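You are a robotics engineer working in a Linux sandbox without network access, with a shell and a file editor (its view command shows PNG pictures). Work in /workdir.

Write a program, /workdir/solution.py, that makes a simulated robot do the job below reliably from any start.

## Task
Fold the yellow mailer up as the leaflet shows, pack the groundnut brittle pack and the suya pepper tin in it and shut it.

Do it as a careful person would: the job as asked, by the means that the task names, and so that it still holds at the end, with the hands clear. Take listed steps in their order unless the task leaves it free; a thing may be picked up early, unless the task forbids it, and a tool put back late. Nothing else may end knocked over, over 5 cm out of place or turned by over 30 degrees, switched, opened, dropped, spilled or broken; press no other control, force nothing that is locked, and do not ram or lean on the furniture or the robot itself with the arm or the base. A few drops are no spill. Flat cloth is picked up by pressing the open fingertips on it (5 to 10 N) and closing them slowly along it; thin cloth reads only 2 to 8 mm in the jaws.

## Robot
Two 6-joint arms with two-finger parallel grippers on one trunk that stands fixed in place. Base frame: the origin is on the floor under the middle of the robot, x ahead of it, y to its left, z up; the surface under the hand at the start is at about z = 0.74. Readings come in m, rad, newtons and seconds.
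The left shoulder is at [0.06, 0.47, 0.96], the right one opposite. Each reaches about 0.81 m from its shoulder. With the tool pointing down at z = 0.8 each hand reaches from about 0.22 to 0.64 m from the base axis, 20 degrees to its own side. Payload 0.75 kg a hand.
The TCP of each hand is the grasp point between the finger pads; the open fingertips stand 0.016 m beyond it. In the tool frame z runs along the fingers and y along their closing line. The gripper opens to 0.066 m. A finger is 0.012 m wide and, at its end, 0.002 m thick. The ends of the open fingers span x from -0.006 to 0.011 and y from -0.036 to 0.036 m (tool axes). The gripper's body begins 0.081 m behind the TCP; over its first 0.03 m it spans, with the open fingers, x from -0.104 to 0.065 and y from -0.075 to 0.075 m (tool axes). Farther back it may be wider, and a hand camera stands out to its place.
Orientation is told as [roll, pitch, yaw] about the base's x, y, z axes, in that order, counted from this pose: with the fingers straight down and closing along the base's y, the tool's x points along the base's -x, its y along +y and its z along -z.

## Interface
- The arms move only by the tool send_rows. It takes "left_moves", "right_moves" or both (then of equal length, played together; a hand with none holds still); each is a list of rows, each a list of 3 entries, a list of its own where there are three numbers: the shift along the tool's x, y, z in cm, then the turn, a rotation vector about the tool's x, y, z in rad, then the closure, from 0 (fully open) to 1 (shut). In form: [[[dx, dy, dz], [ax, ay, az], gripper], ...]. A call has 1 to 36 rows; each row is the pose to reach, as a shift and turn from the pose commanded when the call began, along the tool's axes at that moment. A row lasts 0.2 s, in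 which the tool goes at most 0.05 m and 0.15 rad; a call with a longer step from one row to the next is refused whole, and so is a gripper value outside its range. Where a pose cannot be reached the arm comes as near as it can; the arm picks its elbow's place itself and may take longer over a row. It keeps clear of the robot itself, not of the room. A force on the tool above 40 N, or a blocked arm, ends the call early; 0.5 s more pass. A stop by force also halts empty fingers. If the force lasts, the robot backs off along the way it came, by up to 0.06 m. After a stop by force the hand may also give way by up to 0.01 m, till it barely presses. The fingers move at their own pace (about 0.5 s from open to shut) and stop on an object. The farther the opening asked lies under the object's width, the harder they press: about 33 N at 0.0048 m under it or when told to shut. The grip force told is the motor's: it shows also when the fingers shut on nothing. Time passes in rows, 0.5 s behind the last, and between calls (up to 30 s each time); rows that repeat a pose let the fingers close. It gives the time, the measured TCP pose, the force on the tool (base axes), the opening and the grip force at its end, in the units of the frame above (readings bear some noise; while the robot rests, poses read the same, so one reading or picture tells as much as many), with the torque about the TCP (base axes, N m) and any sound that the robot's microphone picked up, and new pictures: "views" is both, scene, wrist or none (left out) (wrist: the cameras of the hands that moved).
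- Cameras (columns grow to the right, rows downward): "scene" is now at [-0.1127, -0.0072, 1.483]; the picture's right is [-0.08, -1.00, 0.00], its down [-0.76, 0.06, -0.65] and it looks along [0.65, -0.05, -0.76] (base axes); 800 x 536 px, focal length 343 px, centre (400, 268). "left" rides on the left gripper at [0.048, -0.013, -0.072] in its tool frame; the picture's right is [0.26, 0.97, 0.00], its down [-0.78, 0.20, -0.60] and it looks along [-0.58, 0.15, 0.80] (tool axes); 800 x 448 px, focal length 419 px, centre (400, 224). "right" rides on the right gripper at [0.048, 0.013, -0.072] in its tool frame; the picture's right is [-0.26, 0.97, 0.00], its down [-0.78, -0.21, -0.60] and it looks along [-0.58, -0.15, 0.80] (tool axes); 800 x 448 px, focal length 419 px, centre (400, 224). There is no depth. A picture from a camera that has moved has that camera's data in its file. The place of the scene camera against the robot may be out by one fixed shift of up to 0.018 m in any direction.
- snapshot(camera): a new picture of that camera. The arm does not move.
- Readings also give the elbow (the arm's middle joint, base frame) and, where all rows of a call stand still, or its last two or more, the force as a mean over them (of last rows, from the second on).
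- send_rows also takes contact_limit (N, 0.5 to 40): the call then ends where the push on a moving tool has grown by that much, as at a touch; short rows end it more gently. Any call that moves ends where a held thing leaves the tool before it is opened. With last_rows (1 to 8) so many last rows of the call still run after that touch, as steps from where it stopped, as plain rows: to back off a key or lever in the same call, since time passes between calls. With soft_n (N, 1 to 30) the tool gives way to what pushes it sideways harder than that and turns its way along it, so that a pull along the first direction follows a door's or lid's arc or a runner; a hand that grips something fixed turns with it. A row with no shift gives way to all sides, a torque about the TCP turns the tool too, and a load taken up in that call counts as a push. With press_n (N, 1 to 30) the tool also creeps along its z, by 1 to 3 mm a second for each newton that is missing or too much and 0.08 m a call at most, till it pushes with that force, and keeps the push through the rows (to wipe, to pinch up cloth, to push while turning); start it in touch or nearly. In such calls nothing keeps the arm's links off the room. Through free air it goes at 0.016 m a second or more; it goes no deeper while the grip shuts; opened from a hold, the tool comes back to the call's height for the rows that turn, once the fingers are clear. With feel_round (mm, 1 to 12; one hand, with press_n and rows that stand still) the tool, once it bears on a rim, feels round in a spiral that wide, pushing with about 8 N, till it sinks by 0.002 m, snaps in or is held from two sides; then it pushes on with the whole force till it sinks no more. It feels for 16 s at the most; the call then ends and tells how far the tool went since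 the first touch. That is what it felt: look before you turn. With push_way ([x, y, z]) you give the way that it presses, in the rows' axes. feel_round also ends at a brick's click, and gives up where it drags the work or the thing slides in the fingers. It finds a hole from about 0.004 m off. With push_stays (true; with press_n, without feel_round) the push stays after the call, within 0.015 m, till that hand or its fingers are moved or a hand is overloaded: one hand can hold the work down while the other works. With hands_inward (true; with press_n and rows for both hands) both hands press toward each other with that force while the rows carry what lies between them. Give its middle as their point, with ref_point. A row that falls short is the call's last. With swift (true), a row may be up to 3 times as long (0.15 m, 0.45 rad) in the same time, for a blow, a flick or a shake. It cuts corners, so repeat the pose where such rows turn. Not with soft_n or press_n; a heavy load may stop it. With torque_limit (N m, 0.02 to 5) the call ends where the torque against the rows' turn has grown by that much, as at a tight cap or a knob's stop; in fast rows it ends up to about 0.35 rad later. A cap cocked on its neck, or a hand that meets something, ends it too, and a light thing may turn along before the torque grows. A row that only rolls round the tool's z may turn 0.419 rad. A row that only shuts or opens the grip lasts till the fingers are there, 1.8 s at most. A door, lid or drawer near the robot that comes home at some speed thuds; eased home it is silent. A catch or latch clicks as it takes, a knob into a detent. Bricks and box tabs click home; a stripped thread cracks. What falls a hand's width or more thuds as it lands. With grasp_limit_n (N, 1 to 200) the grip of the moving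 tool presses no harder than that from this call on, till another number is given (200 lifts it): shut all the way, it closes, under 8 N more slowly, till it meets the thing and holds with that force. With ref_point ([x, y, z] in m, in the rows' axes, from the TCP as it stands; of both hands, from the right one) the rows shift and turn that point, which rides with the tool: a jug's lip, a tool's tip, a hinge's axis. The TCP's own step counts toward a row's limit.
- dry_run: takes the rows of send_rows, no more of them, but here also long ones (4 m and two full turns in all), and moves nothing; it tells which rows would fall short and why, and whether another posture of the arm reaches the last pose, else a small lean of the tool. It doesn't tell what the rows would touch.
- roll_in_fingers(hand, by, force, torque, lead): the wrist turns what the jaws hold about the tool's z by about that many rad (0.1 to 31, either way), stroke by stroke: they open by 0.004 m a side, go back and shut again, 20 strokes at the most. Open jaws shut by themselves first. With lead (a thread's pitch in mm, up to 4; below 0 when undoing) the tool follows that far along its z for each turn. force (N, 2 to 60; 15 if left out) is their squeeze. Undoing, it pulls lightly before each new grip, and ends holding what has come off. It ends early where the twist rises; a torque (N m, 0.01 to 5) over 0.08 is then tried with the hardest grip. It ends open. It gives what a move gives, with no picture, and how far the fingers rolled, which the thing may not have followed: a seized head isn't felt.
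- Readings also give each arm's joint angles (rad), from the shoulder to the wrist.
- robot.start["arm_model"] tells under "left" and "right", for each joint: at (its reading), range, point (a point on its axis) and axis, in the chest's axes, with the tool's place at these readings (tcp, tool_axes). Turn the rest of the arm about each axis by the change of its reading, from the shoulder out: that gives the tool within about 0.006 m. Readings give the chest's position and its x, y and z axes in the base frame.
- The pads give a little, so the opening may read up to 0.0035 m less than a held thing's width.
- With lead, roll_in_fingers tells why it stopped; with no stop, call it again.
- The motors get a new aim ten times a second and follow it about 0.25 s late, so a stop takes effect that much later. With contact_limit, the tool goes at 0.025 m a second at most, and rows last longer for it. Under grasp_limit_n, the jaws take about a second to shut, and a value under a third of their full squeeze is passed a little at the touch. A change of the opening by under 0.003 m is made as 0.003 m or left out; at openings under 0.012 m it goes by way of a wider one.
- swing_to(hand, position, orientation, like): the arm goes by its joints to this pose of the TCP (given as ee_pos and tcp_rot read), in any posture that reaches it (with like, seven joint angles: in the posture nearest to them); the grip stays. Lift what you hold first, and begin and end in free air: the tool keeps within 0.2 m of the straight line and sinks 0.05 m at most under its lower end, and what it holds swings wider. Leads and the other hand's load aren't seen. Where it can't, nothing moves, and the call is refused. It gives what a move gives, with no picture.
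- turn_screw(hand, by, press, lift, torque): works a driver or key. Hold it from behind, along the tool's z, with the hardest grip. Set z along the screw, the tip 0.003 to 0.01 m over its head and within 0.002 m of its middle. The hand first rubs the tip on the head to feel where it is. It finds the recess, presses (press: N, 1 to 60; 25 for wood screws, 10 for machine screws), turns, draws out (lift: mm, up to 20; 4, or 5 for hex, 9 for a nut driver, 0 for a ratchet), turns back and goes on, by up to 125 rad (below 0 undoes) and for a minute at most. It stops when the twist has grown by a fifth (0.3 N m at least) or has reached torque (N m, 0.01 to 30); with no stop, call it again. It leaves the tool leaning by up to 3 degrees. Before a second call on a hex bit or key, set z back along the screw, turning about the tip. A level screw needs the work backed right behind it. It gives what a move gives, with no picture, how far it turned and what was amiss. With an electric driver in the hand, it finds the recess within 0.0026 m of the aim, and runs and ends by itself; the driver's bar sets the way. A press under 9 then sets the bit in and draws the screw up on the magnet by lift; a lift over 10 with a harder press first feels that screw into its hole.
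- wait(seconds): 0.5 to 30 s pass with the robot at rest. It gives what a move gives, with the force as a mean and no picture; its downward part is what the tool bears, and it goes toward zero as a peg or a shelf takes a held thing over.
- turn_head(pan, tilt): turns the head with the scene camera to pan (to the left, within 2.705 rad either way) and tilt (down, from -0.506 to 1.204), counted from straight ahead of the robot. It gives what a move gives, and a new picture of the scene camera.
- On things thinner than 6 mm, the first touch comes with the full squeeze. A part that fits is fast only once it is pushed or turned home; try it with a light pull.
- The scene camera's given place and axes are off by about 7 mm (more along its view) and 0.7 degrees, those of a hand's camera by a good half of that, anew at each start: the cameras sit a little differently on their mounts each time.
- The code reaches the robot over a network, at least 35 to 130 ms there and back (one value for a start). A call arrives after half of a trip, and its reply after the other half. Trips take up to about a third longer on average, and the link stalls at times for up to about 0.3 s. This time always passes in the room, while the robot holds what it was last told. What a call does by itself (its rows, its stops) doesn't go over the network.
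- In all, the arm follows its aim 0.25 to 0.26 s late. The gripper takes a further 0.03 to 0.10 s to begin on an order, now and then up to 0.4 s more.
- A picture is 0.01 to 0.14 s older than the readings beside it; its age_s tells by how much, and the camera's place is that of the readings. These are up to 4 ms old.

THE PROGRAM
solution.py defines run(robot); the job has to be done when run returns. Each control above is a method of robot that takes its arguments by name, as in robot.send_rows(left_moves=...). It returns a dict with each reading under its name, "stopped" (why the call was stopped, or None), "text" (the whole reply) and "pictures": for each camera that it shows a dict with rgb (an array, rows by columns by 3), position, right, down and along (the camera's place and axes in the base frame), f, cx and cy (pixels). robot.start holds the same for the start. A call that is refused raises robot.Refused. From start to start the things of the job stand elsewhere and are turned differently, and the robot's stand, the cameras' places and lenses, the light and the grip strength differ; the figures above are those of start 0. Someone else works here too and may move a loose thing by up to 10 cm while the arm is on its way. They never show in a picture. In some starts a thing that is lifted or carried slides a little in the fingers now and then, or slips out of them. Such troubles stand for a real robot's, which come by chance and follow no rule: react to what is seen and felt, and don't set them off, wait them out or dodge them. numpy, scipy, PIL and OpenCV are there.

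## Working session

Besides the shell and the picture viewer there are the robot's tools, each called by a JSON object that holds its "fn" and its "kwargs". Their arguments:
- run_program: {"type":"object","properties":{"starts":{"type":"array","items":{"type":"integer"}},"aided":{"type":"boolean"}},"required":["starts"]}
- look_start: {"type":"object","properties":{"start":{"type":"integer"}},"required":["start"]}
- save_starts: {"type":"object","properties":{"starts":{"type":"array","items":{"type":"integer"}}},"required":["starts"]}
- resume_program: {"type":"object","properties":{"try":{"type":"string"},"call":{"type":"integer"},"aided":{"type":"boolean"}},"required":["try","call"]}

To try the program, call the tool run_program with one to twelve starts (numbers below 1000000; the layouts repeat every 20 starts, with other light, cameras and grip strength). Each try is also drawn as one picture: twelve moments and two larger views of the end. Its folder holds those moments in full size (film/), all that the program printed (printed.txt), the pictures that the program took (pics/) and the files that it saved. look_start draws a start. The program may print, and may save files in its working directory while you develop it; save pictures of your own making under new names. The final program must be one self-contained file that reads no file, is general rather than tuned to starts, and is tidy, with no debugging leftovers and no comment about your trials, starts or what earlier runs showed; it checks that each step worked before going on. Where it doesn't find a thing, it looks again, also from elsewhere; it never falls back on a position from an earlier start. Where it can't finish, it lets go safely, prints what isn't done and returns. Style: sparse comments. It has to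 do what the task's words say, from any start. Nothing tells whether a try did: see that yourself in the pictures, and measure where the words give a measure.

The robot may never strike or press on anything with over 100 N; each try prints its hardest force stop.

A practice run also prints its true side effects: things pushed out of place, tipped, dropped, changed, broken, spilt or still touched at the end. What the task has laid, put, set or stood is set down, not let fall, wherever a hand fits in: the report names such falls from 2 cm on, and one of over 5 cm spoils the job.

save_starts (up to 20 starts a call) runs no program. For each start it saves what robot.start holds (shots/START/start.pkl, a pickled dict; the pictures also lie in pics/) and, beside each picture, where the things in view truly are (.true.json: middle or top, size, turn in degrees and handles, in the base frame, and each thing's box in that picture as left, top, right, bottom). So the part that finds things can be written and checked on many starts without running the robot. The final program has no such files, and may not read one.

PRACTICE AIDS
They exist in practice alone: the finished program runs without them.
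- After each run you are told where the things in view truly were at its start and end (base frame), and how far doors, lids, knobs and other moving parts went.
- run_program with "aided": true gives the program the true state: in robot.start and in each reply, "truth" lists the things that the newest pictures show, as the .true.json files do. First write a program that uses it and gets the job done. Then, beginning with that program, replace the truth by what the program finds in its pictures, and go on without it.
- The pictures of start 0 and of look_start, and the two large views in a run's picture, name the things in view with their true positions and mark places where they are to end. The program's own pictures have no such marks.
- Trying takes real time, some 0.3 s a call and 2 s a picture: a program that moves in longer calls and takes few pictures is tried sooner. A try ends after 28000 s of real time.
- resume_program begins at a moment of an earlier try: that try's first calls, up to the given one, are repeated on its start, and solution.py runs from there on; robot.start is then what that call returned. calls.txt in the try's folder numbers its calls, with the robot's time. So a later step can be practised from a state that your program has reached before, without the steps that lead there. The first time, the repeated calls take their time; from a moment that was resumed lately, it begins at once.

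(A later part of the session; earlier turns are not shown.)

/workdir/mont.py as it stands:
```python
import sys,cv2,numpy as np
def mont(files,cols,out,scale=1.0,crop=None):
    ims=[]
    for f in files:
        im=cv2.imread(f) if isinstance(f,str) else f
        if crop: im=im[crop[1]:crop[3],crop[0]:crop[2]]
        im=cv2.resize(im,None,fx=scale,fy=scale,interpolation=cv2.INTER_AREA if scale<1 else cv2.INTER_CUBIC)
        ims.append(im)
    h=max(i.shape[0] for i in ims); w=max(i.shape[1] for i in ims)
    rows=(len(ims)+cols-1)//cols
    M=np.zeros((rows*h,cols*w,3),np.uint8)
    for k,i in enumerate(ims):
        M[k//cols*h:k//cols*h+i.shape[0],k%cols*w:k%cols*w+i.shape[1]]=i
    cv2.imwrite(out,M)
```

View /workdir/m2.png

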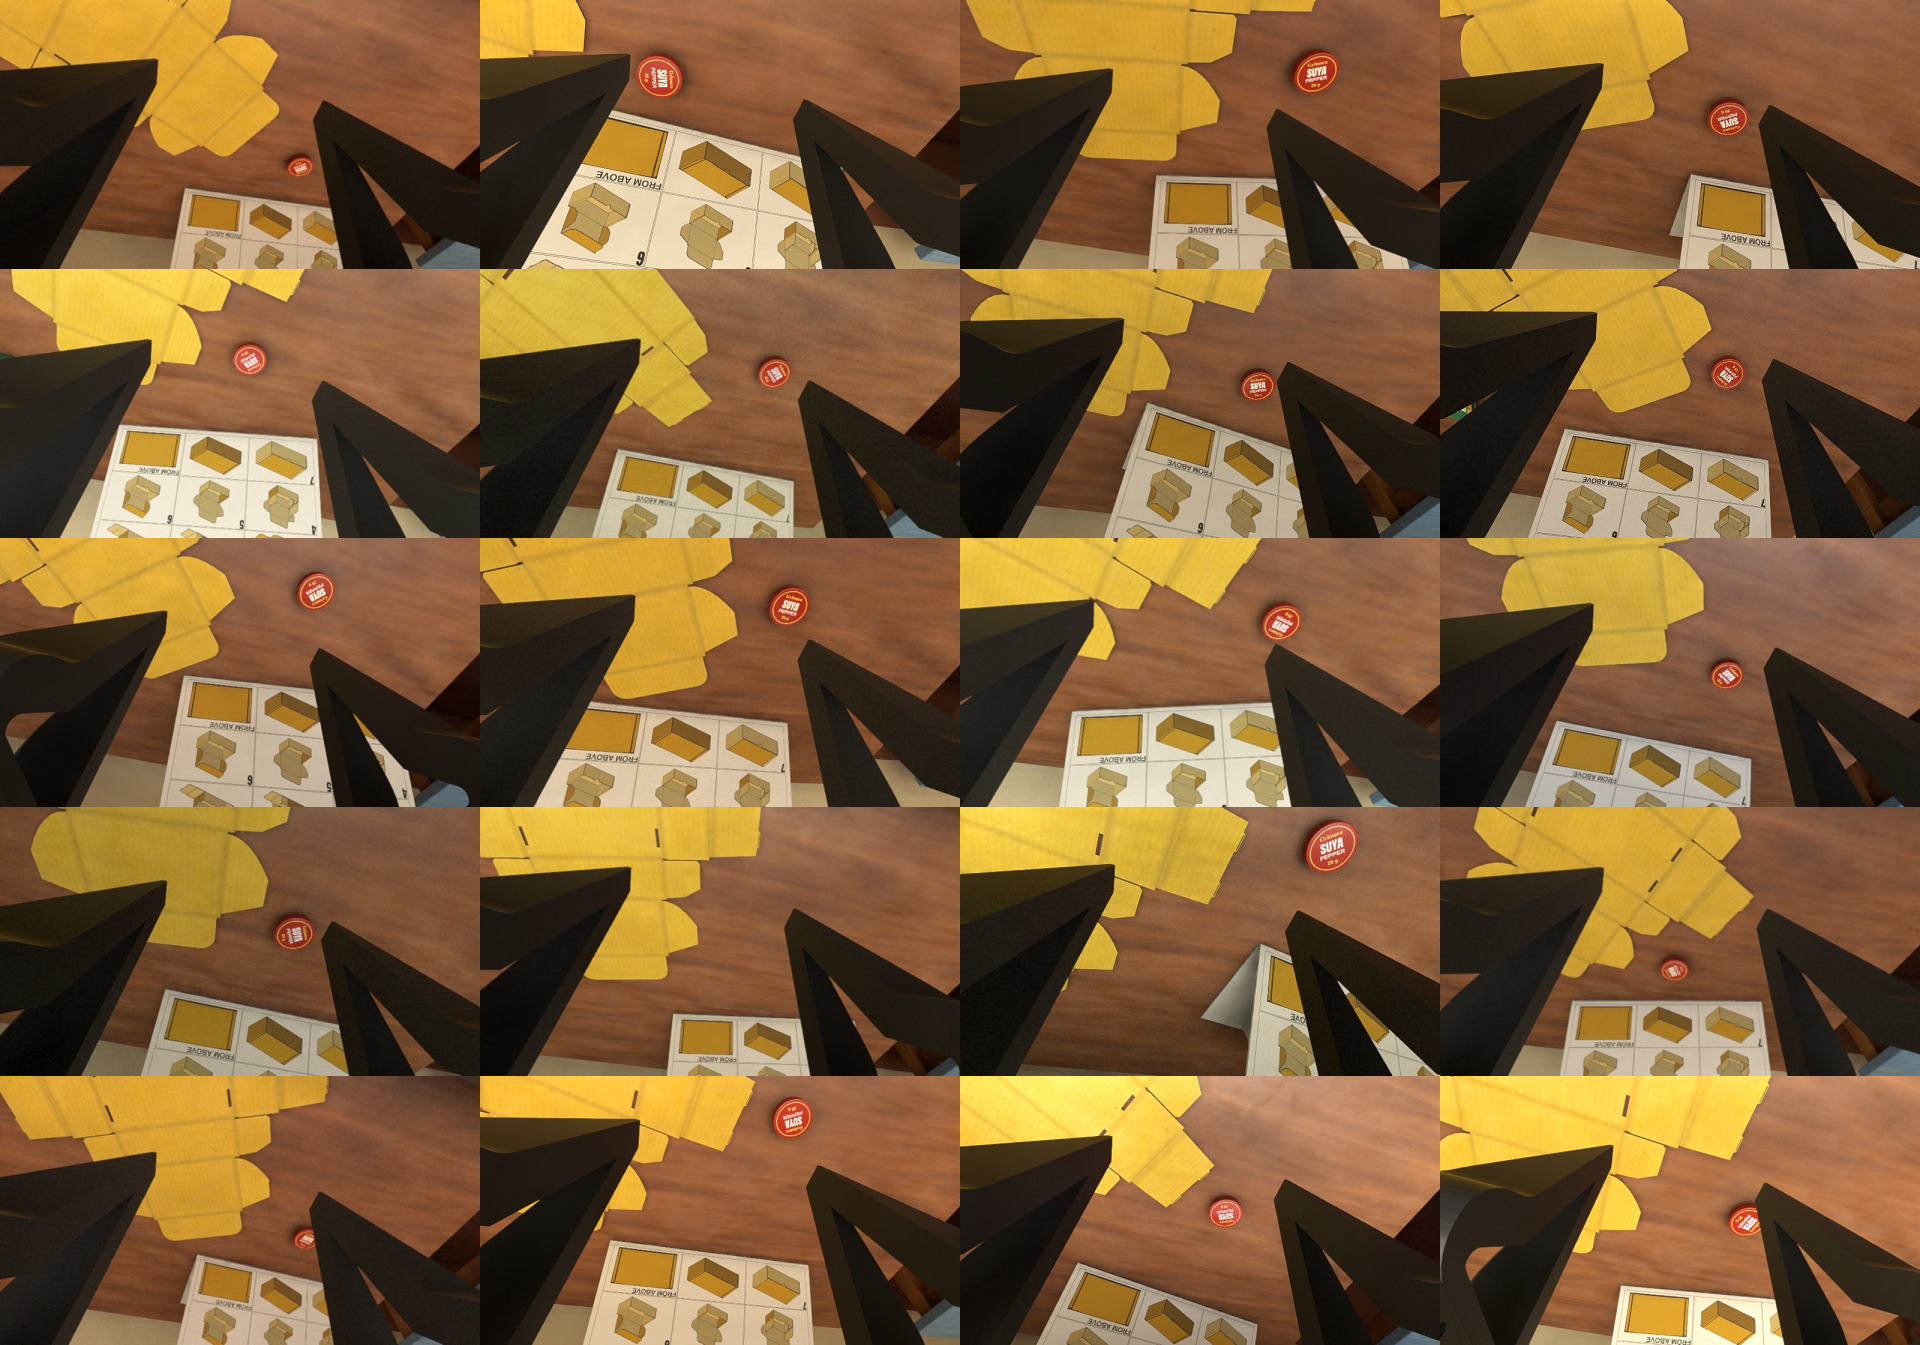

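```bash
cd /workdir; pip list 2>/dev/null | head -40; which gcc g++ cc clang; cat > lib0.py <<'E'
import numpy as np, cv2
from scipy.spatial.transform import Rotation as Rot
R0=np.diag([-1.,1.,-1.])
def rpy2R(a): return Rot.from_euler('xyz',a).as_matrix()@R0
def R2rpy(R): return Rot.from_matrix(R@R0).as_euler('xyz')
def rv(v): return Rot.from_rotvec(v).as_matrix()
def lg(R): return Rot.from_matrix(R).as_rotvec()
E
cat lib0.py > solution.py; cat >> solution.py <<'E'
def run(robot):
    s=robot.start
    print(dir(robot))
    r=robot.swing_to(hand='right',position=[0.35,-0.35,1.0],orientation=[0,0,0]); print(r['text'])
    for p,o in [([0.45,0.28,0.93],[0,-0.75,0.1]),([0.52,0.28,0.93],[0,-0.75,0.1]),([0.56,0.28,0.90],[0,-0.75,0.1]),([0.56,0.38,0.93],[0,-0.9,0.1]),([0.56,0.2,0.93],[0,-0.9,0.1])]:
        r=robot.swing_to(hand='left',position=p,orientation=o); print(r['text'])
        r=robot.snapshot(camera='left'); print(r['text'])
    r=robot.swing_to(hand='left',position=[0.35,0.4,1.0],orientation=[0,0,0]); print(r['text'])
    r=robot.dry_run(left_moves=[[[0,0,1],[0,0,0],0],[[0,0,100],[0,0,0],0]]); print(r)
    r=robot.turn_head(pan=0.3,tilt=0.65); print(r['text'])
    r=robot.send_rows(left_moves=[[[0,0,0],[0,0,0],1]],right_moves=[[[0,0,0],[0,0,0],1]],views='both'); print(r['text'], r.keys())
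E
```

```text
which: no gcc in (/usr/local/sbin:/usr/local/bin:/usr/sbin:/usr/bin:/sbin:/bin)
which: no g++ in (/usr/local/sbin:/usr/local/bin:/usr/sbin:/usr/bin:/sbin:/bin)
which: no cc in (/usr/local/sbin:/usr/local/bin:/usr/sbin:/usr/bin:/sbin:/bin)
which: no clang in (/usr/local/sbin:/usr/local/bin:/usr/sbin:/usr/bin:/sbin:/bin)
```

{"fn": "run_program", "kwargs": {"starts": [0], "aided": true}}

```text
start 0: the program ran to its end; ended at 14 s after 15 calls; force stops 0; side effects: none; picture: runs/002_start0/film.png
truly, at the start (base frame, m): yellow mailer middle [0.38, -0.142, 0.741], turned -28.0 degrees; groundnut brittle pack middle [0.423, -0.402, 0.749], turned 6.0 degrees; yellow mailer inside top [0.382, -0.139, 0.743], turned -28.0 degrees; suya pepper tin middle [0.564, 0.239, 0.749], turned -50.0 degrees; yellow mailer front wall middle [0.338, -0.223, 0.741], turned to 0.0 degrees (shut 90.0, open 0.0); yellow mailer right front ear middle [0.445, -0.279, 0.741], turned to -0.0 degrees (shut 90.0, open 0.0); yellow mailer left front ear middle [0.231, -0.165, 0.741], turned to -0.0 degrees (shut 90.0, open 0.0); yellow mailer left back ear middle [0.316, -0.006, 0.741], turned to 0.0 degrees (shut 90.0, open 0.0); yellow mailer right outer wall middle [0.496, -0.204, 0.741], turned to -0.0 degrees (shut 90.0, open 0.0); yellow mailer left lid wing middle [0.368, 0.07, 0.741], turned to 0.0 degrees (shut 90.0, open 0.0); yellow mailer left outer wall middle [0.265, -0.081, 0.741], turned to -0.0 degrees (shut 90.0, open 0.0); yellow mailer left wall top middle [0.233, -0.064, 0.741], turned to 0.0 degrees (shut 90.0, open 0.0); yellow mailer left inner wall middle [0.202, -0.048, 0.741], turned to 0.0 degrees (shut 90.0, open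 0.0); yellow mailer right wall top middle [0.528, -0.221, 0.741], turned to 0.0 degrees (shut 90.0, open 0.0); yellow mailer back wall middle [0.423, -0.061, 0.741], turned to -0.0 degrees (shut 90.0, open 0.0); yellow mailer right inner wall middle [0.559, -0.237, 0.741], turned to 0.0 degrees (shut 90.0, open 0.0)
truly, at the end (base frame, m): yellow mailer middle [0.38, -0.142, 0.741], turned -28.0 degrees; groundnut brittle pack middle [0.423, -0.402, 0.749], turned 6.0 degrees; yellow mailer inside top [0.382, -0.139, 0.743], turned -28.0 degrees; suya pepper tin middle [0.564, 0.239, 0.749], turned -50.0 degrees; yellow mailer right front ear middle [0.445, -0.279, 0.741], turned to -0.0 degrees (shut 90.0, open 0.0); yellow mailer front wall middle [0.338, -0.223, 0.741], turned to 0.0 degrees (shut 90.0, open 0.0); yellow mailer right outer wall middle [0.496, -0.204, 0.741], turned to -0.0 degrees (shut 90.0, open 0.0); yellow mailer left front ear middle [0.231, -0.165, 0.741], turned to -0.0 degrees (shut 90.0, open 0.0); yellow mailer right wall top middle [0.528, -0.221, 0.741], turned to 0.0 degrees (shut 90.0, open 0.0); yellow mailer right inner wall middle [0.559, -0.237, 0.741], turned to 0.0 degrees (shut 90.0, open 0.0); yellow mailer left outer wall middle [0.265, -0.081, 0.741], turned to -0.0 degrees (shut 90.0, open 0.0); yellow mailer right back ear middle [0.53, -0.12, 0.741], turned to 0.0 degrees (shut 90.0, open 0.0); yellow mailer back wall middle [0.423, -0.061, 0.741], turned to -0.0 degrees (shut 90.0, open 0.0); yellow mailer left wall top middle [0.233, -0.064, 0.741], turned to 0.0 degrees (shut 90.0, open 0.0); yellow mailer left lid wing middle [0.368, 0.07, 0.741], turned to 0.0 degrees (shut 90.0, open 0.0); yellow mailer left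 inner wall middle [0.202, -0.048, 0.741], turned to 0.0 degrees (shut 90.0, open 0.0)
truly, parts that move: yellow mailer front wall turns from 90 (shut) to 0 (open) degrees: 0 at the start, 0 to 0 on the way, 0 at the end; yellow mailer right front ear turns from 90 (shut) to 0 (open) degrees: -0 at the start, -0 to -0 on the way, -0 at the end; yellow mailer left front ear turns from 90 (shut) to 0 (open) degrees: -0 at the start, -0 to -0 on the way, -0 at the end; yellow mailer left back ear turns from 90 (shut) to 0 (open) degrees: 0 at the start, 0 to 0 on the way, 0 at the end; yellow mailer right outer wall turns from 90 (shut) to 0 (open) degrees: -0 at the start, -0 to -0 on the way, -0 at the end; yellow mailer left lid wing turns from 90 (shut) to 0 (open) degrees: 0 at the start, 0 to 0 on the way, 0 at the end; yellow mailer left outer wall turns from 90 (shut) to 0 (open) degrees: -0 at the start, -0 to -0 on the way, -0 at the end; yellow mailer left wall top turns from 90 (shut) to 0 (open) degrees: 0 at the start, 0 to 0 on the way, 0 at the end
e': 'yellow mailer left inner wall', 'centre': [0.202, -0.048, 0.741], 'handles': [[0.18, -0.036, 0.741]], 'moves': 'turns', 'axis': [0.47, 0.88, 0.0], 'pivot': [0.23, -0.063, 0.741], 'now': 0.0, 'shut_open': [90.0, 0.0]}], 'pictures': {}}
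clock: 12.4
left_ee_pos: [0.3504, 0.3994, 0.9944]
left_tcp_rot: [0.005, 0.017, 0.0]
left_wrist_force: [3.6, -1.3, -1.0]
left_ft_torque: [0.0, -0.21, 0.0]
left_gripper_width: 0.0659
left_gripper_force: 0.1
left_joint angles: [0.239, -0.159, 0.0, 1.97, -0.002, 1.349, 0.239]
left_elbow: [0.0711, 0.467, 1.2662]
right_ee_pos: [0.3496, -0.35, 0.9936]
right_tcp_rot: [-0.01, 0.021, -0.002]
right_wrist_force: [4.0, 1.4, 0.3]
right_ft_torque: [-0.02, 0.11, 0.0]
right_gripper_width: 0.0659
right_gripper_force: 0.1
right_joint angles: [0.394, -0.108, 0.0, 1.92, 0.0, 1.354, 0.394]
right_elbow: [0.0852, -0.4602, 1.2651]
chest position: [-0.0, -0.0001, 0.9601]
chest axes: [[1.0, 0.0, 0.0], [0.0, 1.0, 0.0], [0.0, 0.0, 1.0]]
head pan, tilt: [0.3, 0.649]
clock: 13.6
left_ee_pos: [0.3499, 0.3995, 0.994]
left_tcp_rot: [0.007, 0.019, 0.0]
left_wrist_force: [6.1, -1.1, 1.2]
left_mean force: [5.36, -1.52, 0.79]
left_ft_torque: [-0.07, -0.03, -0.02]
left_gripper_width: 0.0
left_gripper_force: 25.5
left_joint angles: [0.239, -0.161, 0.0, 1.972, -0.002, 1.349, 0.239]
left_elbow: [0.0711, 0.467, 1.2662]
right_ee_pos: [0.3497, -0.3502, 0.9936]
right_tcp_rot: [-0.01, 0.019, -0.002]
right_wrist_force: [3.3, 0.9, -0.9]
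right_mean force: [4.19, 1.25, -0.02]
right_ft_torque: [0.07, -0.18, -0.01]
right_gripper_width: 0.0
right_gripper_force: 25.2
right_joint angles: [0.394, -0.108, 0.0, 1.92, -0.002, 1.353, 0.394]
right_elbow: [0.0852, -0.4602, 1.2651]
left joints allow a turn about the tool's z of: [3.142, -2.793]
right joints allow a turn about the tool's z of: [2.618, -3.316]
chest position: [-0.0, -0.0001, 0.9601]
chest axes: [[1.0, 0.0, 0.0], [0.0, 1.0, 0.0], [0.0, 0.0, 1.0]]
head pan, tilt: [0.3, 0.649] dict_keys(['stopped', 'text', 'clock', 'left_ee_pos', 'left_tcp_rot', 'left_wrist_force', 'left_mean force', 'left_ft_torque', 'left_gripper_width', 'left_gripper_force', 'left_joint angles', 'left_elbow', 'right_ee_pos', 'right_tcp_rot', 'right_wrist_force', 'right_mean force', 'right_ft_torque', 'right_gripper_width', 'right_gripper_force', 'right_joint angles', 'right_elbow', "left joints allow a turn about the tool's z of", "right joints allow a turn about the tool's z of", 'chest position', 'chest axes', 'head pan, tilt', 'truth', 'pictures'])
```

```bash
cd /workdir; ls -R runs | head -60; cat runs/002_start0/calls.txt; grep -v -E "^(left_|right_|chest|head)" runs/002_start0/printed.txt | cut -c1-600 | head -40; python3 -c "import sys,pkgutil; print(sys.version); print(sorted(m.name for m in pkgutil.iter_modules() if 'site-packages' in str(m.module_finder)))"
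```

```text
runs:
002_start0

runs/002_start0:
calls.txt
film
film.png
pics
printed.txt
solution.py

runs/002_start0/film:
00_0s.png
01_0s.png
02_6s.png
03_6s.png
04_11s.png
05_11s.png
06_12s.png
07_12s.png
08_14s.png
09_14s.png
10_14s.png
11_14s.png

runs/002_start0/pics:
000_left.json
000_left.png
000_right.json
000_right.png
000_scene.json
000_scene.png
003_left.json
003_left.png
005_left.json
005_left.png
008_left.json
008_left.png
010_left.json
010_left.png
012_left.json
012_left.png
016_scene.json
016_scene.png
017_left.json
017_left.png
017_right.json
017_right.png
017_scene.json
017_scene.png
1 1.2 s swing_to
2 3.7 s swing_to
3 3.8 s snapshot
4 4.8 s swing_to
5 4.9 s snapshot
6 5.9 s swing_to
7 6.0 s snapshot
8 7.4 s swing_to
9 7.5 s snapshot
10 8.8 s swing_to
11 8.9 s snapshot
12 10.9 s swing_to
13 11.0 s dry_run
14 12.4 s turn_head
15 13.6 s send_rows
['Refused', '__class__', '__copy__', '__deepcopy__', '__delattr__', '__dict__', '__dir__', '__doc__', '__eq__', '__firstlineno__', '__format__', '__ge__', '__getattr__', '__getattribute__', '__getstate__', '__gt__', '__hash__', '__init__', '__init_subclass__', '__le__', '__lt__', '__module__', '__ne__', '__new__', '__reduce__', '__reduce_ex__', '__repr__', '__setattr__', '__sizeof__', '__static_attributes__', '__str__', '__subclasshook__', '__weakref__', '_answer', '_n', 'start']
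clock: 1.2
clock: 3.7
taken
clock: 4.8
taken
clock: 5.9
taken
clock: 7.4
taken
clock: 8.8
taken
clock: 10.9
{'stopped': None, 'text': 'left hand would fall short: row 2 (row 2: joint 2 at its end (1 is at the shoulder); short by 0.509 m and 0.0 rad; no clear posture reaches the last pose from here)', 'left hand would fall short': 'row 2 (row 2: joint 2 at its end (1 is at the shoulder); short by 0.509 m and 0.0 rad; no clear posture reaches the last pose from here)', 'truth': [{'name': 'yellow mailer', 'centre': [0.38, -0.142, 0.741], 'size': [0.196, 0.118, 0.003], 'yaw': -28.0, 'tilt': 0, 'foot_top_z': [0.74, 0.743]}, {'name': 'groundnut brittle pack', 'centre': [0.423, -0.402, 0.749], 'size': [0.0
clock: 12.4
clock: 13.6
left joints allow a turn about the tool's z of: [3.142, -2.793]
right joints allow a turn about the tool's z of: [2.618, -3.316]
3.13.15 (main, Aug  5 2026, 12:25:43) [GCC 15.3.0]
['OpenGL', 'PIL', 'absl', 'etils', 'fsspec', 'glfw', 'importlib_resources', 'mujoco', 'numpy', 'scipy', 'typing_extensions', 'zipp']
```

View /workdir/runs/002_start0/film.png

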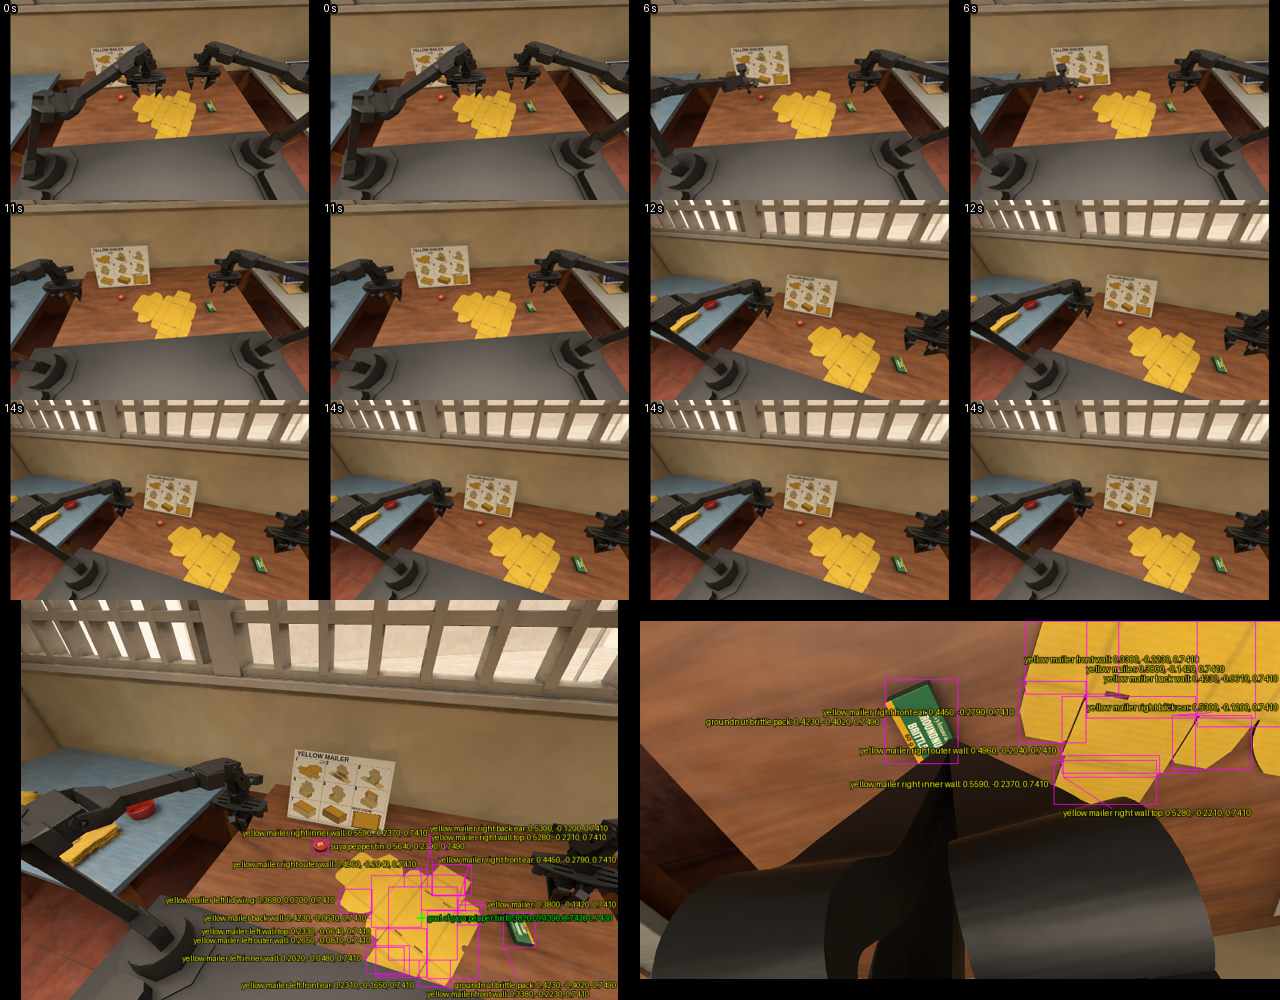

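```bash
cd /workdir; python3 -c "
from mont import *
mont([cv2.rotate(cv2.imread(f'runs/002_start0/pics/{i:03d}_left.png'),cv2.ROTATE_180) for i in [3,5,8,10,12]],2,'m1.png',1.2)
"
```

```text
(no output)
```

View /workdir/m1.png

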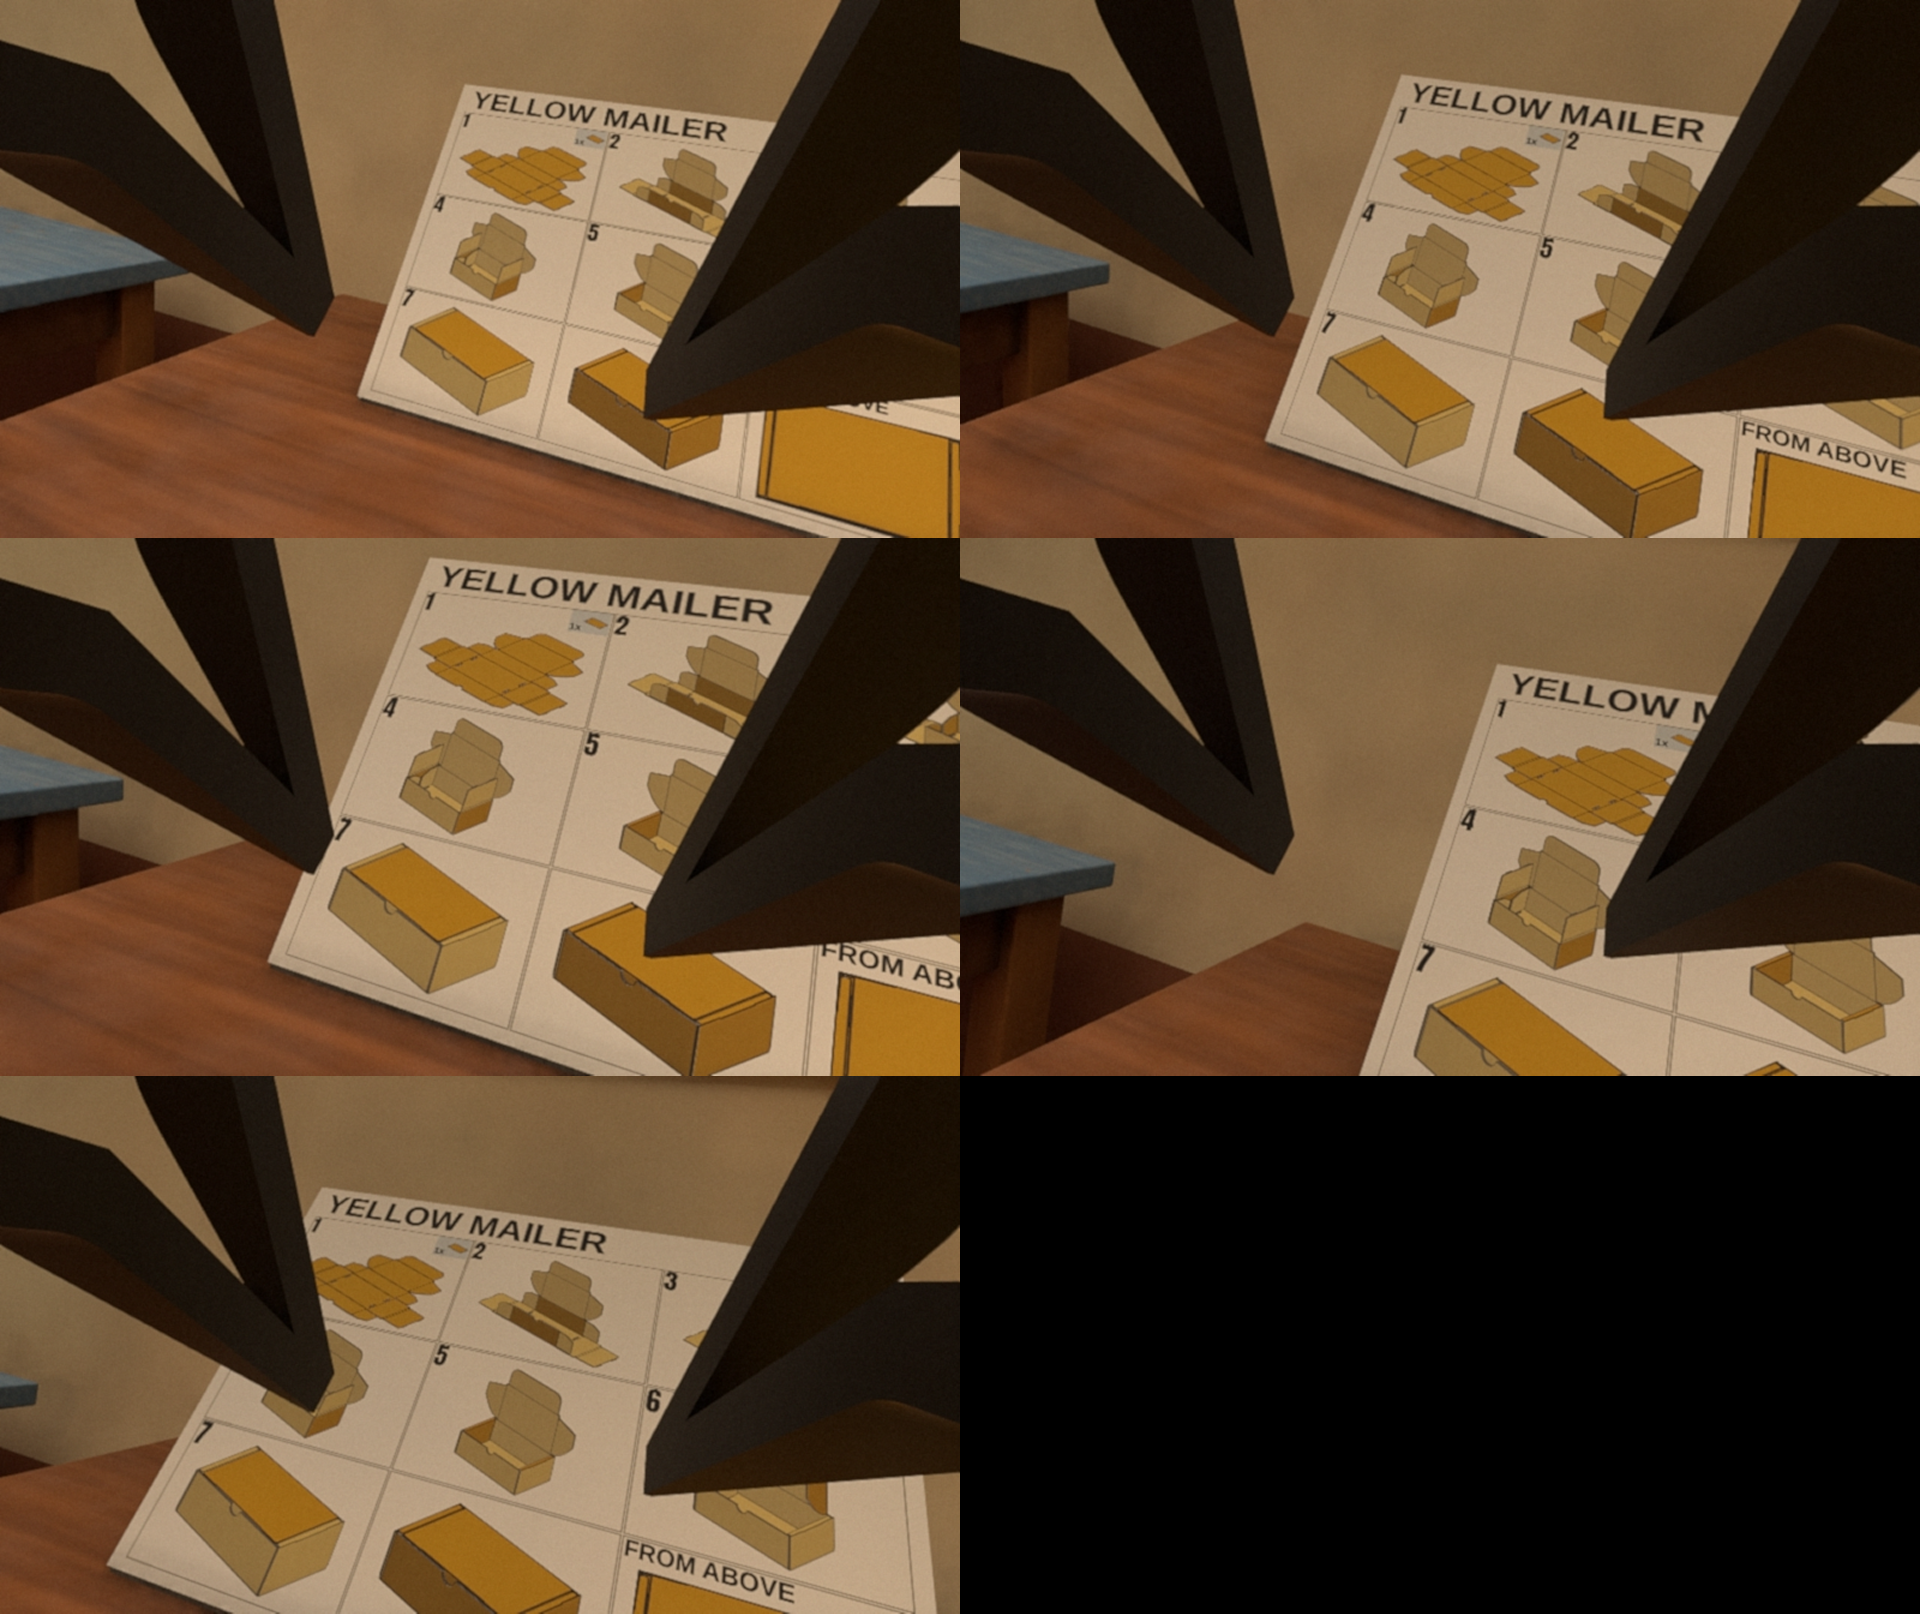

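```bash
cd /workdir
cat > core0.py <<'E'
import numpy as np, cv2, json, pickle
from scipy.spatial.transform import Rotation as Rot
R0=np.diag([-1.,1.,-1.])
def rpy2R(a): return Rot.from_euler('xyz',a).as_matrix()@R0
def R2rpy(R): return Rot.from_matrix(R@R0).as_euler('xyz')
def rv(v): return Rot.from_rotvec(v).as_matrix()
def lg(R): return Rot.from_matrix(R).as_rotvec()
def A(*a): return np.array(a,float)
def Rz(a): return rv([0,0,a])
def Ry(a): return rv([0,a,0])
def Rx(a): return rv([a,0,0])
D=np.pi/180
LOG=open('log.txt','w')
def log(*a):
    print(*a,file=LOG); LOG.flush()
SH={'front wall':'F','back wall':'B','lid':'lid','tuck flap':'tuck','left front ear':'lfe','right front ear':'rfe','left back ear':'lbe','right back ear':'rbe','left outer wall':'lo','left wall top':'lt','left inner wall':'li','right outer wall':'ro','right wall top':'rt','right inner wall':'ri','left lid wing':'lw','right lid wing':'rw'}
def tstr(r):
    T={t['name']:t for t in r.get('truth',[])}
    s=''
    if 'yellow mailer' in T:
        m=T['yellow mailer']; s+='M%s y%d t%d '%(m['centre'],m['yaw'],m['tilt'])
    for k,v in SH.items():
        if 'yellow mailer '+k in T:
            a=T['yellow mailer '+k]['now']
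            if abs(a)>0.6: s+='%s=%d '%(v,a)
        else: s+='%s? '%v
    return s
class Bot:
    def __init__(s,robot):
        s.robot=robot; s.r=robot.start; s.n=0
        s.cmd={h:s.meas(h) for h in ('left','right')}
        s.g={'left':0.,'right':0.}
    def meas(s,h): return A(*s.r[h+'_ee_pos']),rpy2R(s.r[h+'_tcp_rot'])
    def force(s,h): return A(*s.r.get(h+'_mean force',s.r[h+'_wrist_force']))
    def note(s,tag,hs):
        s.n+=1
        t='%d %s t=%.1f '%(s.n,tag,s.r['clock'])
        for h in hs:
            p,R=s.meas(h); t+='| %s p%s e%s r%s F%s w%.1f '%(h[0].upper(),np.round(p*1000,1).tolist(),np.round((p-s.cmd[h][0])*1000,1).tolist(),np.round(lg(R@s.cmd[h][1].T)/D,1).tolist(),np.round(s.force(h),1).tolist(),s.r[h+'_gripper_width']*1000)
        if s.r.get('stopped'): t+=' STOP '+str(s.r['stopped'])
        ex=[l for l in s.r['text'].split('\n') if not l.startswith(('left_','right_','clock','chest','head','left joints','right joints'))]
        log(t,' '.join(ex)); log('      ',tstr(s.r))
    def swing(s,h,p,R,like=None):
        kw={} if like is None else {'like':like}
        s.r=s.robot.swing_to(hand=h,position=[float(v) for v in p],orientation=R2rpy(R).tolist(),**kw)
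        s.cmd[h]=(A(*p),R); s.note('swing',[h])
    def snap(s,c):
        r=s.robot.snapshot(camera=c); s.n+=1; log(s.n,'snap',c,tstr(r)); return r
    def go(s,tag='',left=None,right=None,step=0.02,turn=0.12,hold=0,**kw):
        # left/right: lists of (p,R,g)
        W={h:w for h,w in (('left',left),('right',right)) if w}
        n=max(len(w) for w in W.values())
        cur={h:(s.cmd[h][0],s.cmd[h][1],s.g[h]) for h in W}
        rows={h:[] for h in W}
        for i in range(n):
            tg={}
            for h,w in W.items():
                t=w[min(i,len(w)-1)]
                tg[h]=tuple(c if v is None else v for c,v in zip(cur[h],t))
            k=max(1,max(int(np.ceil(max(np.linalg.norm(tg[h][0]-cur[h][0])/step,np.linalg.norm(lg(tg[h][1]@cur[h][1].T))/turn)-1e-6)) for h in W))
            for h in W:
                d=lg(tg[h][1]@cur[h][1].T)
                for j in range(1,k+1):
                    f=j/k; rows[h].append((cur[h][0]+f*(tg[h][0]-cur[h][0]),rv(d*f)@cur[h][1],cur[h][2]+f*(tg[h][2]-cur[h][2])))
                cur[h]=tg[h]
        for h in W: rows[h]+=[rows[h][-1]]*hold
        N=len(next(iter(rows.values())))
        for a in range(0,N,36):
            args={}
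            for h in W:
                p0,R=s.cmd[h]
                args[h+'_moves']=[[(R.T@(p-p0)*100).tolist(),lg(R.T@Q).tolist(),float(np.clip(g,0,1))] for p,Q,g in rows[h][a:a+36]]
            k2=dict(kw)
            if a+36<N: k2.pop('views',None)
            s.r=s.robot.send_rows(**args,**k2)
            for h in W:
                p,Q,g=rows[h][a:a+36][-1]; s.cmd[h]=(p,Q); s.g[h]=g
            s.note(tag,list(W))
            if s.r.get('stopped'): break
        return s.r
def boxpose(r):
    T={t['name']:t for t in r['truth']}
    m=T['yellow mailer']; return A(m['centre'][0],m['centre'][1],0.74),Rz(m['yaw']*D)
E
cat > exp.py <<'E'
def run(robot):
    b=Bot(robot)
    c,B=boxpose(robot.start)
    # look at the right gripper from the left camera
    b.swing('right',A(0.42,-0.10,0.93),R0)
    b.go('open',right=[(None,None,0.)])
    pics=[]
    def look(cam_at,tgt):
        al=(tgt-cam_at)/np.linalg.norm(tgt-cam_at)
        ri=np.cross(al,A(0,0,1)); ri/=np.linalg.norm(ri); ri=-ri; dn=np.cross(al,ri)
        Ct=np.array([[0.26,0.97,0],[-0.78,0.2,-0.6],[-0.58,0.15,0.8]]).T
        u,_,v=np.linalg.svd(Ct); Ct=u@v
        R=np.array([ri,dn,al]).T@Ct.T
        return cam_at-R@A(0.048,-0.013,-0.072),R
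    p,R=look(A(0.42,0.16,0.97),A(0.42,-0.10,0.99)); b.swing('left',p,R)
    for yaw in [0,45,90,135,-45,-90]:
        b.swing('right',A(0.42,-0.10,0.93),Rz(yaw*D)@R0)
        r=b.snap('left'); pics.append((r['pictures']['left'],b.meas('right')))
    pickle.dump(pics,open('grip.pkl','wb'))
    b.swing('right',A(0.35,-0.30,0.95),R0)
    b.swing('left',A(0.35,0.30,0.95),R0)
    b.snap('scene')
    Rl=Rx(-20*D)@R0
    b.go('over',left=[(c+A(0,0.03,0.06),Rl,1.)])
    for z in [30,24,20,16,12,8,4,0,-4]:
        b.go('z%d'%z,left=[(c+A(0,0.03,z/1000),Rl,1.)],hold=2)
    b.go('drag',left=[(c+A(0.02,0.03,-0.004),Rl,1.)],hold=2,step=0.005)
    b.go('drag',left=[(c+A(0.04,0.03,-0.004),Rl,1.)],hold=2,step=0.005,views='both')
    b.go('turn',left=[(c+A(0.04,0.03,-0.004),Rz(20*D)@Rl,1.)],hold=2,step=0.005)
    b.go('up',left=[(c+A(0.04,0.03,0.05),Rl,0.)],hold=2)
    b.go('dn',left=[(c+A(0.04,0.0,0.05),R0,0.),(c+A(0.04,0.0,0.005),R0,0.)],hold=2)
    b.go('turn',left=[(c+A(0.04,0.0,0.005),Rz(20*D)@R0,0.)],hold=2,turn=0.05)
    b.go('drag',left=[(c+A(0.04,-0.04,0.005),Rz(20*D)@R0,0.)],hold=2,step=0.005)
    b.go('up',left=[(c+A(0.04,-0.04,0.08),R0,0.)],hold=2,views='both')
    robot.turn_head(pan=2.5,tilt=0)
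E
cat core0.py exp.py > solution.py
```

```text
(no output)
```

{"fn": "run_program", "kwargs": {"starts": [6], "aided": true}}

```text
start 6: the program ran to its end; ended at 53 s after 37 calls; force stops 1, the hardest at 42 N; side effects: none; picture: runs/003_start6/film.png
truly, at the start (base frame, m): yellow mailer middle [0.289, 0.003, 0.741], turned -95.0 degrees; groundnut brittle pack middle [0.474, -0.292, 0.749], turned 38.0 degrees; yellow mailer inside top [0.293, 0.003, 0.743], turned -95.0 degrees; suya pepper tin middle [0.467, 0.274, 0.749], turned 111.0 degrees; yellow mailer right back ear middle [0.369, -0.125, 0.741], turned to 0.0 degrees (shut 90.0, open 0.0); yellow mailer right inner wall middle [0.273, -0.198, 0.741], turned to 0.0 degrees (shut 90.0, open 0.0); yellow mailer right wall top middle [0.276, -0.163, 0.741], turned to 0.0 degrees (shut 90.0, open 0.0); yellow mailer right outer wall middle [0.278, -0.127, 0.741], turned to -0.0 degrees (shut 90.0, open 0.0); yellow mailer right lid wing middle [0.461, -0.122, 0.741], turned to 0.0 degrees (shut 90.0, open 0.0); yellow mailer left outer wall middle [0.3, 0.134, 0.741], turned to -0.0 degrees (shut 90.0, open 0.0); yellow mailer left wall top middle [0.303, 0.17, 0.741], turned to 0.0 degrees (shut 90.0, open 0.0); yellow mailer left inner wall middle [0.306, 0.205, 0.741], turned to 0.0 degrees (shut 90.0, open 0.0); yellow mailer left back ear middle [0.389, 0.117, 0.741], turned to 0.0 degrees (shut 90.0, open 0.0); yellow mailer left front ear middle [0.209, 0.132, 0.741], turned to -0.0 degrees (shut 90.0, open 0.0); yellow mailer back wall middle [0.381, -0.004, 0.741], turned to -0.0 degrees (shut 90.0, open 0.0); yellow mailer lid middle [0.47, -0.012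, 0.741], turned to -0.0 degrees (shut 90.0, open 0.0)
truly, at the end (base frame, m): yellow mailer middle [0.291, 0.005, 0.742], turned -95.0 degrees; groundnut brittle pack middle [0.474, -0.292, 0.749], turned 38.0 degrees; suya pepper tin middle [0.467, 0.274, 0.749], turned 111.0 degrees; yellow mailer back wall middle [0.382, -0.002, 0.742], turned to 0.0 degrees (shut 90.0, open 0.0); yellow mailer right back ear middle [0.371, -0.123, 0.742], turned to 0.2 degrees (shut 90.0, open 0.0); yellow mailer right outer wall middle [0.28, -0.125, 0.742], turned to 0.0 degrees (shut 90.0, open 0.0); yellow mailer lid middle [0.472, -0.01, 0.742], turned to -0.0 degrees (shut 90.0, open 0.0); yellow mailer right lid wing middle [0.463, -0.121, 0.742], turned to 0.0 degrees (shut 90.0, open 0.0); yellow mailer left back ear middle [0.391, 0.119, 0.742], turned to 0.0 degrees (shut 90.0, open 0.0); yellow mailer left outer wall middle [0.302, 0.136, 0.741], turned to -0.0 degrees (shut 90.0, open 0.0); yellow mailer left lid wing middle [0.481, 0.101, 0.742], turned to 0.0 degrees (shut 90.0, open 0.0); yellow mailer tuck flap middle [0.558, -0.017, 0.741], turned to 0.0 degrees (shut 90.0, open 0.0)
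truly, parts that move: yellow mailer right back ear turns from 90 (shut) to 0 (open) degrees: 0 at the start, 0 to 0.2 on the way, 0.2 at the end; yellow mailer right inner wall turns from 90 (shut) to 0 (open) degrees: 0 at the start, 0 to 0 on the way, -0 at the end; yellow mailer right wall top turns from 90 (shut) to 0 (open) degrees: 0 at the start, 0 to 0 on the way, -0 at the end; yellow mailer right outer wall turns from 90 (shut) to 0 (open) degrees: -0 at the start, -0 to 0.1 on the way, 0 at the end; yellow mailer right lid wing turns from 90 (shut) to 0 (open) degrees: 0 at the start, 0 to 0 on the way, 0 at the end; yellow mailer left outer wall turns from 90 (shut) to 0 (open) degrees: -0 at the start, -0 to 0.1 on the way, -0 at the end; yellow mailer left wall top turns from 90 (shut) to 0 (open) degrees: 0 at the start, 0 to 0 on the way, 0 at the end; yellow mailer left inner wall turns from 90 (shut) to 0 (open) degrees: 0 at the start, 0 to 0 on the way, 0 at the end
```

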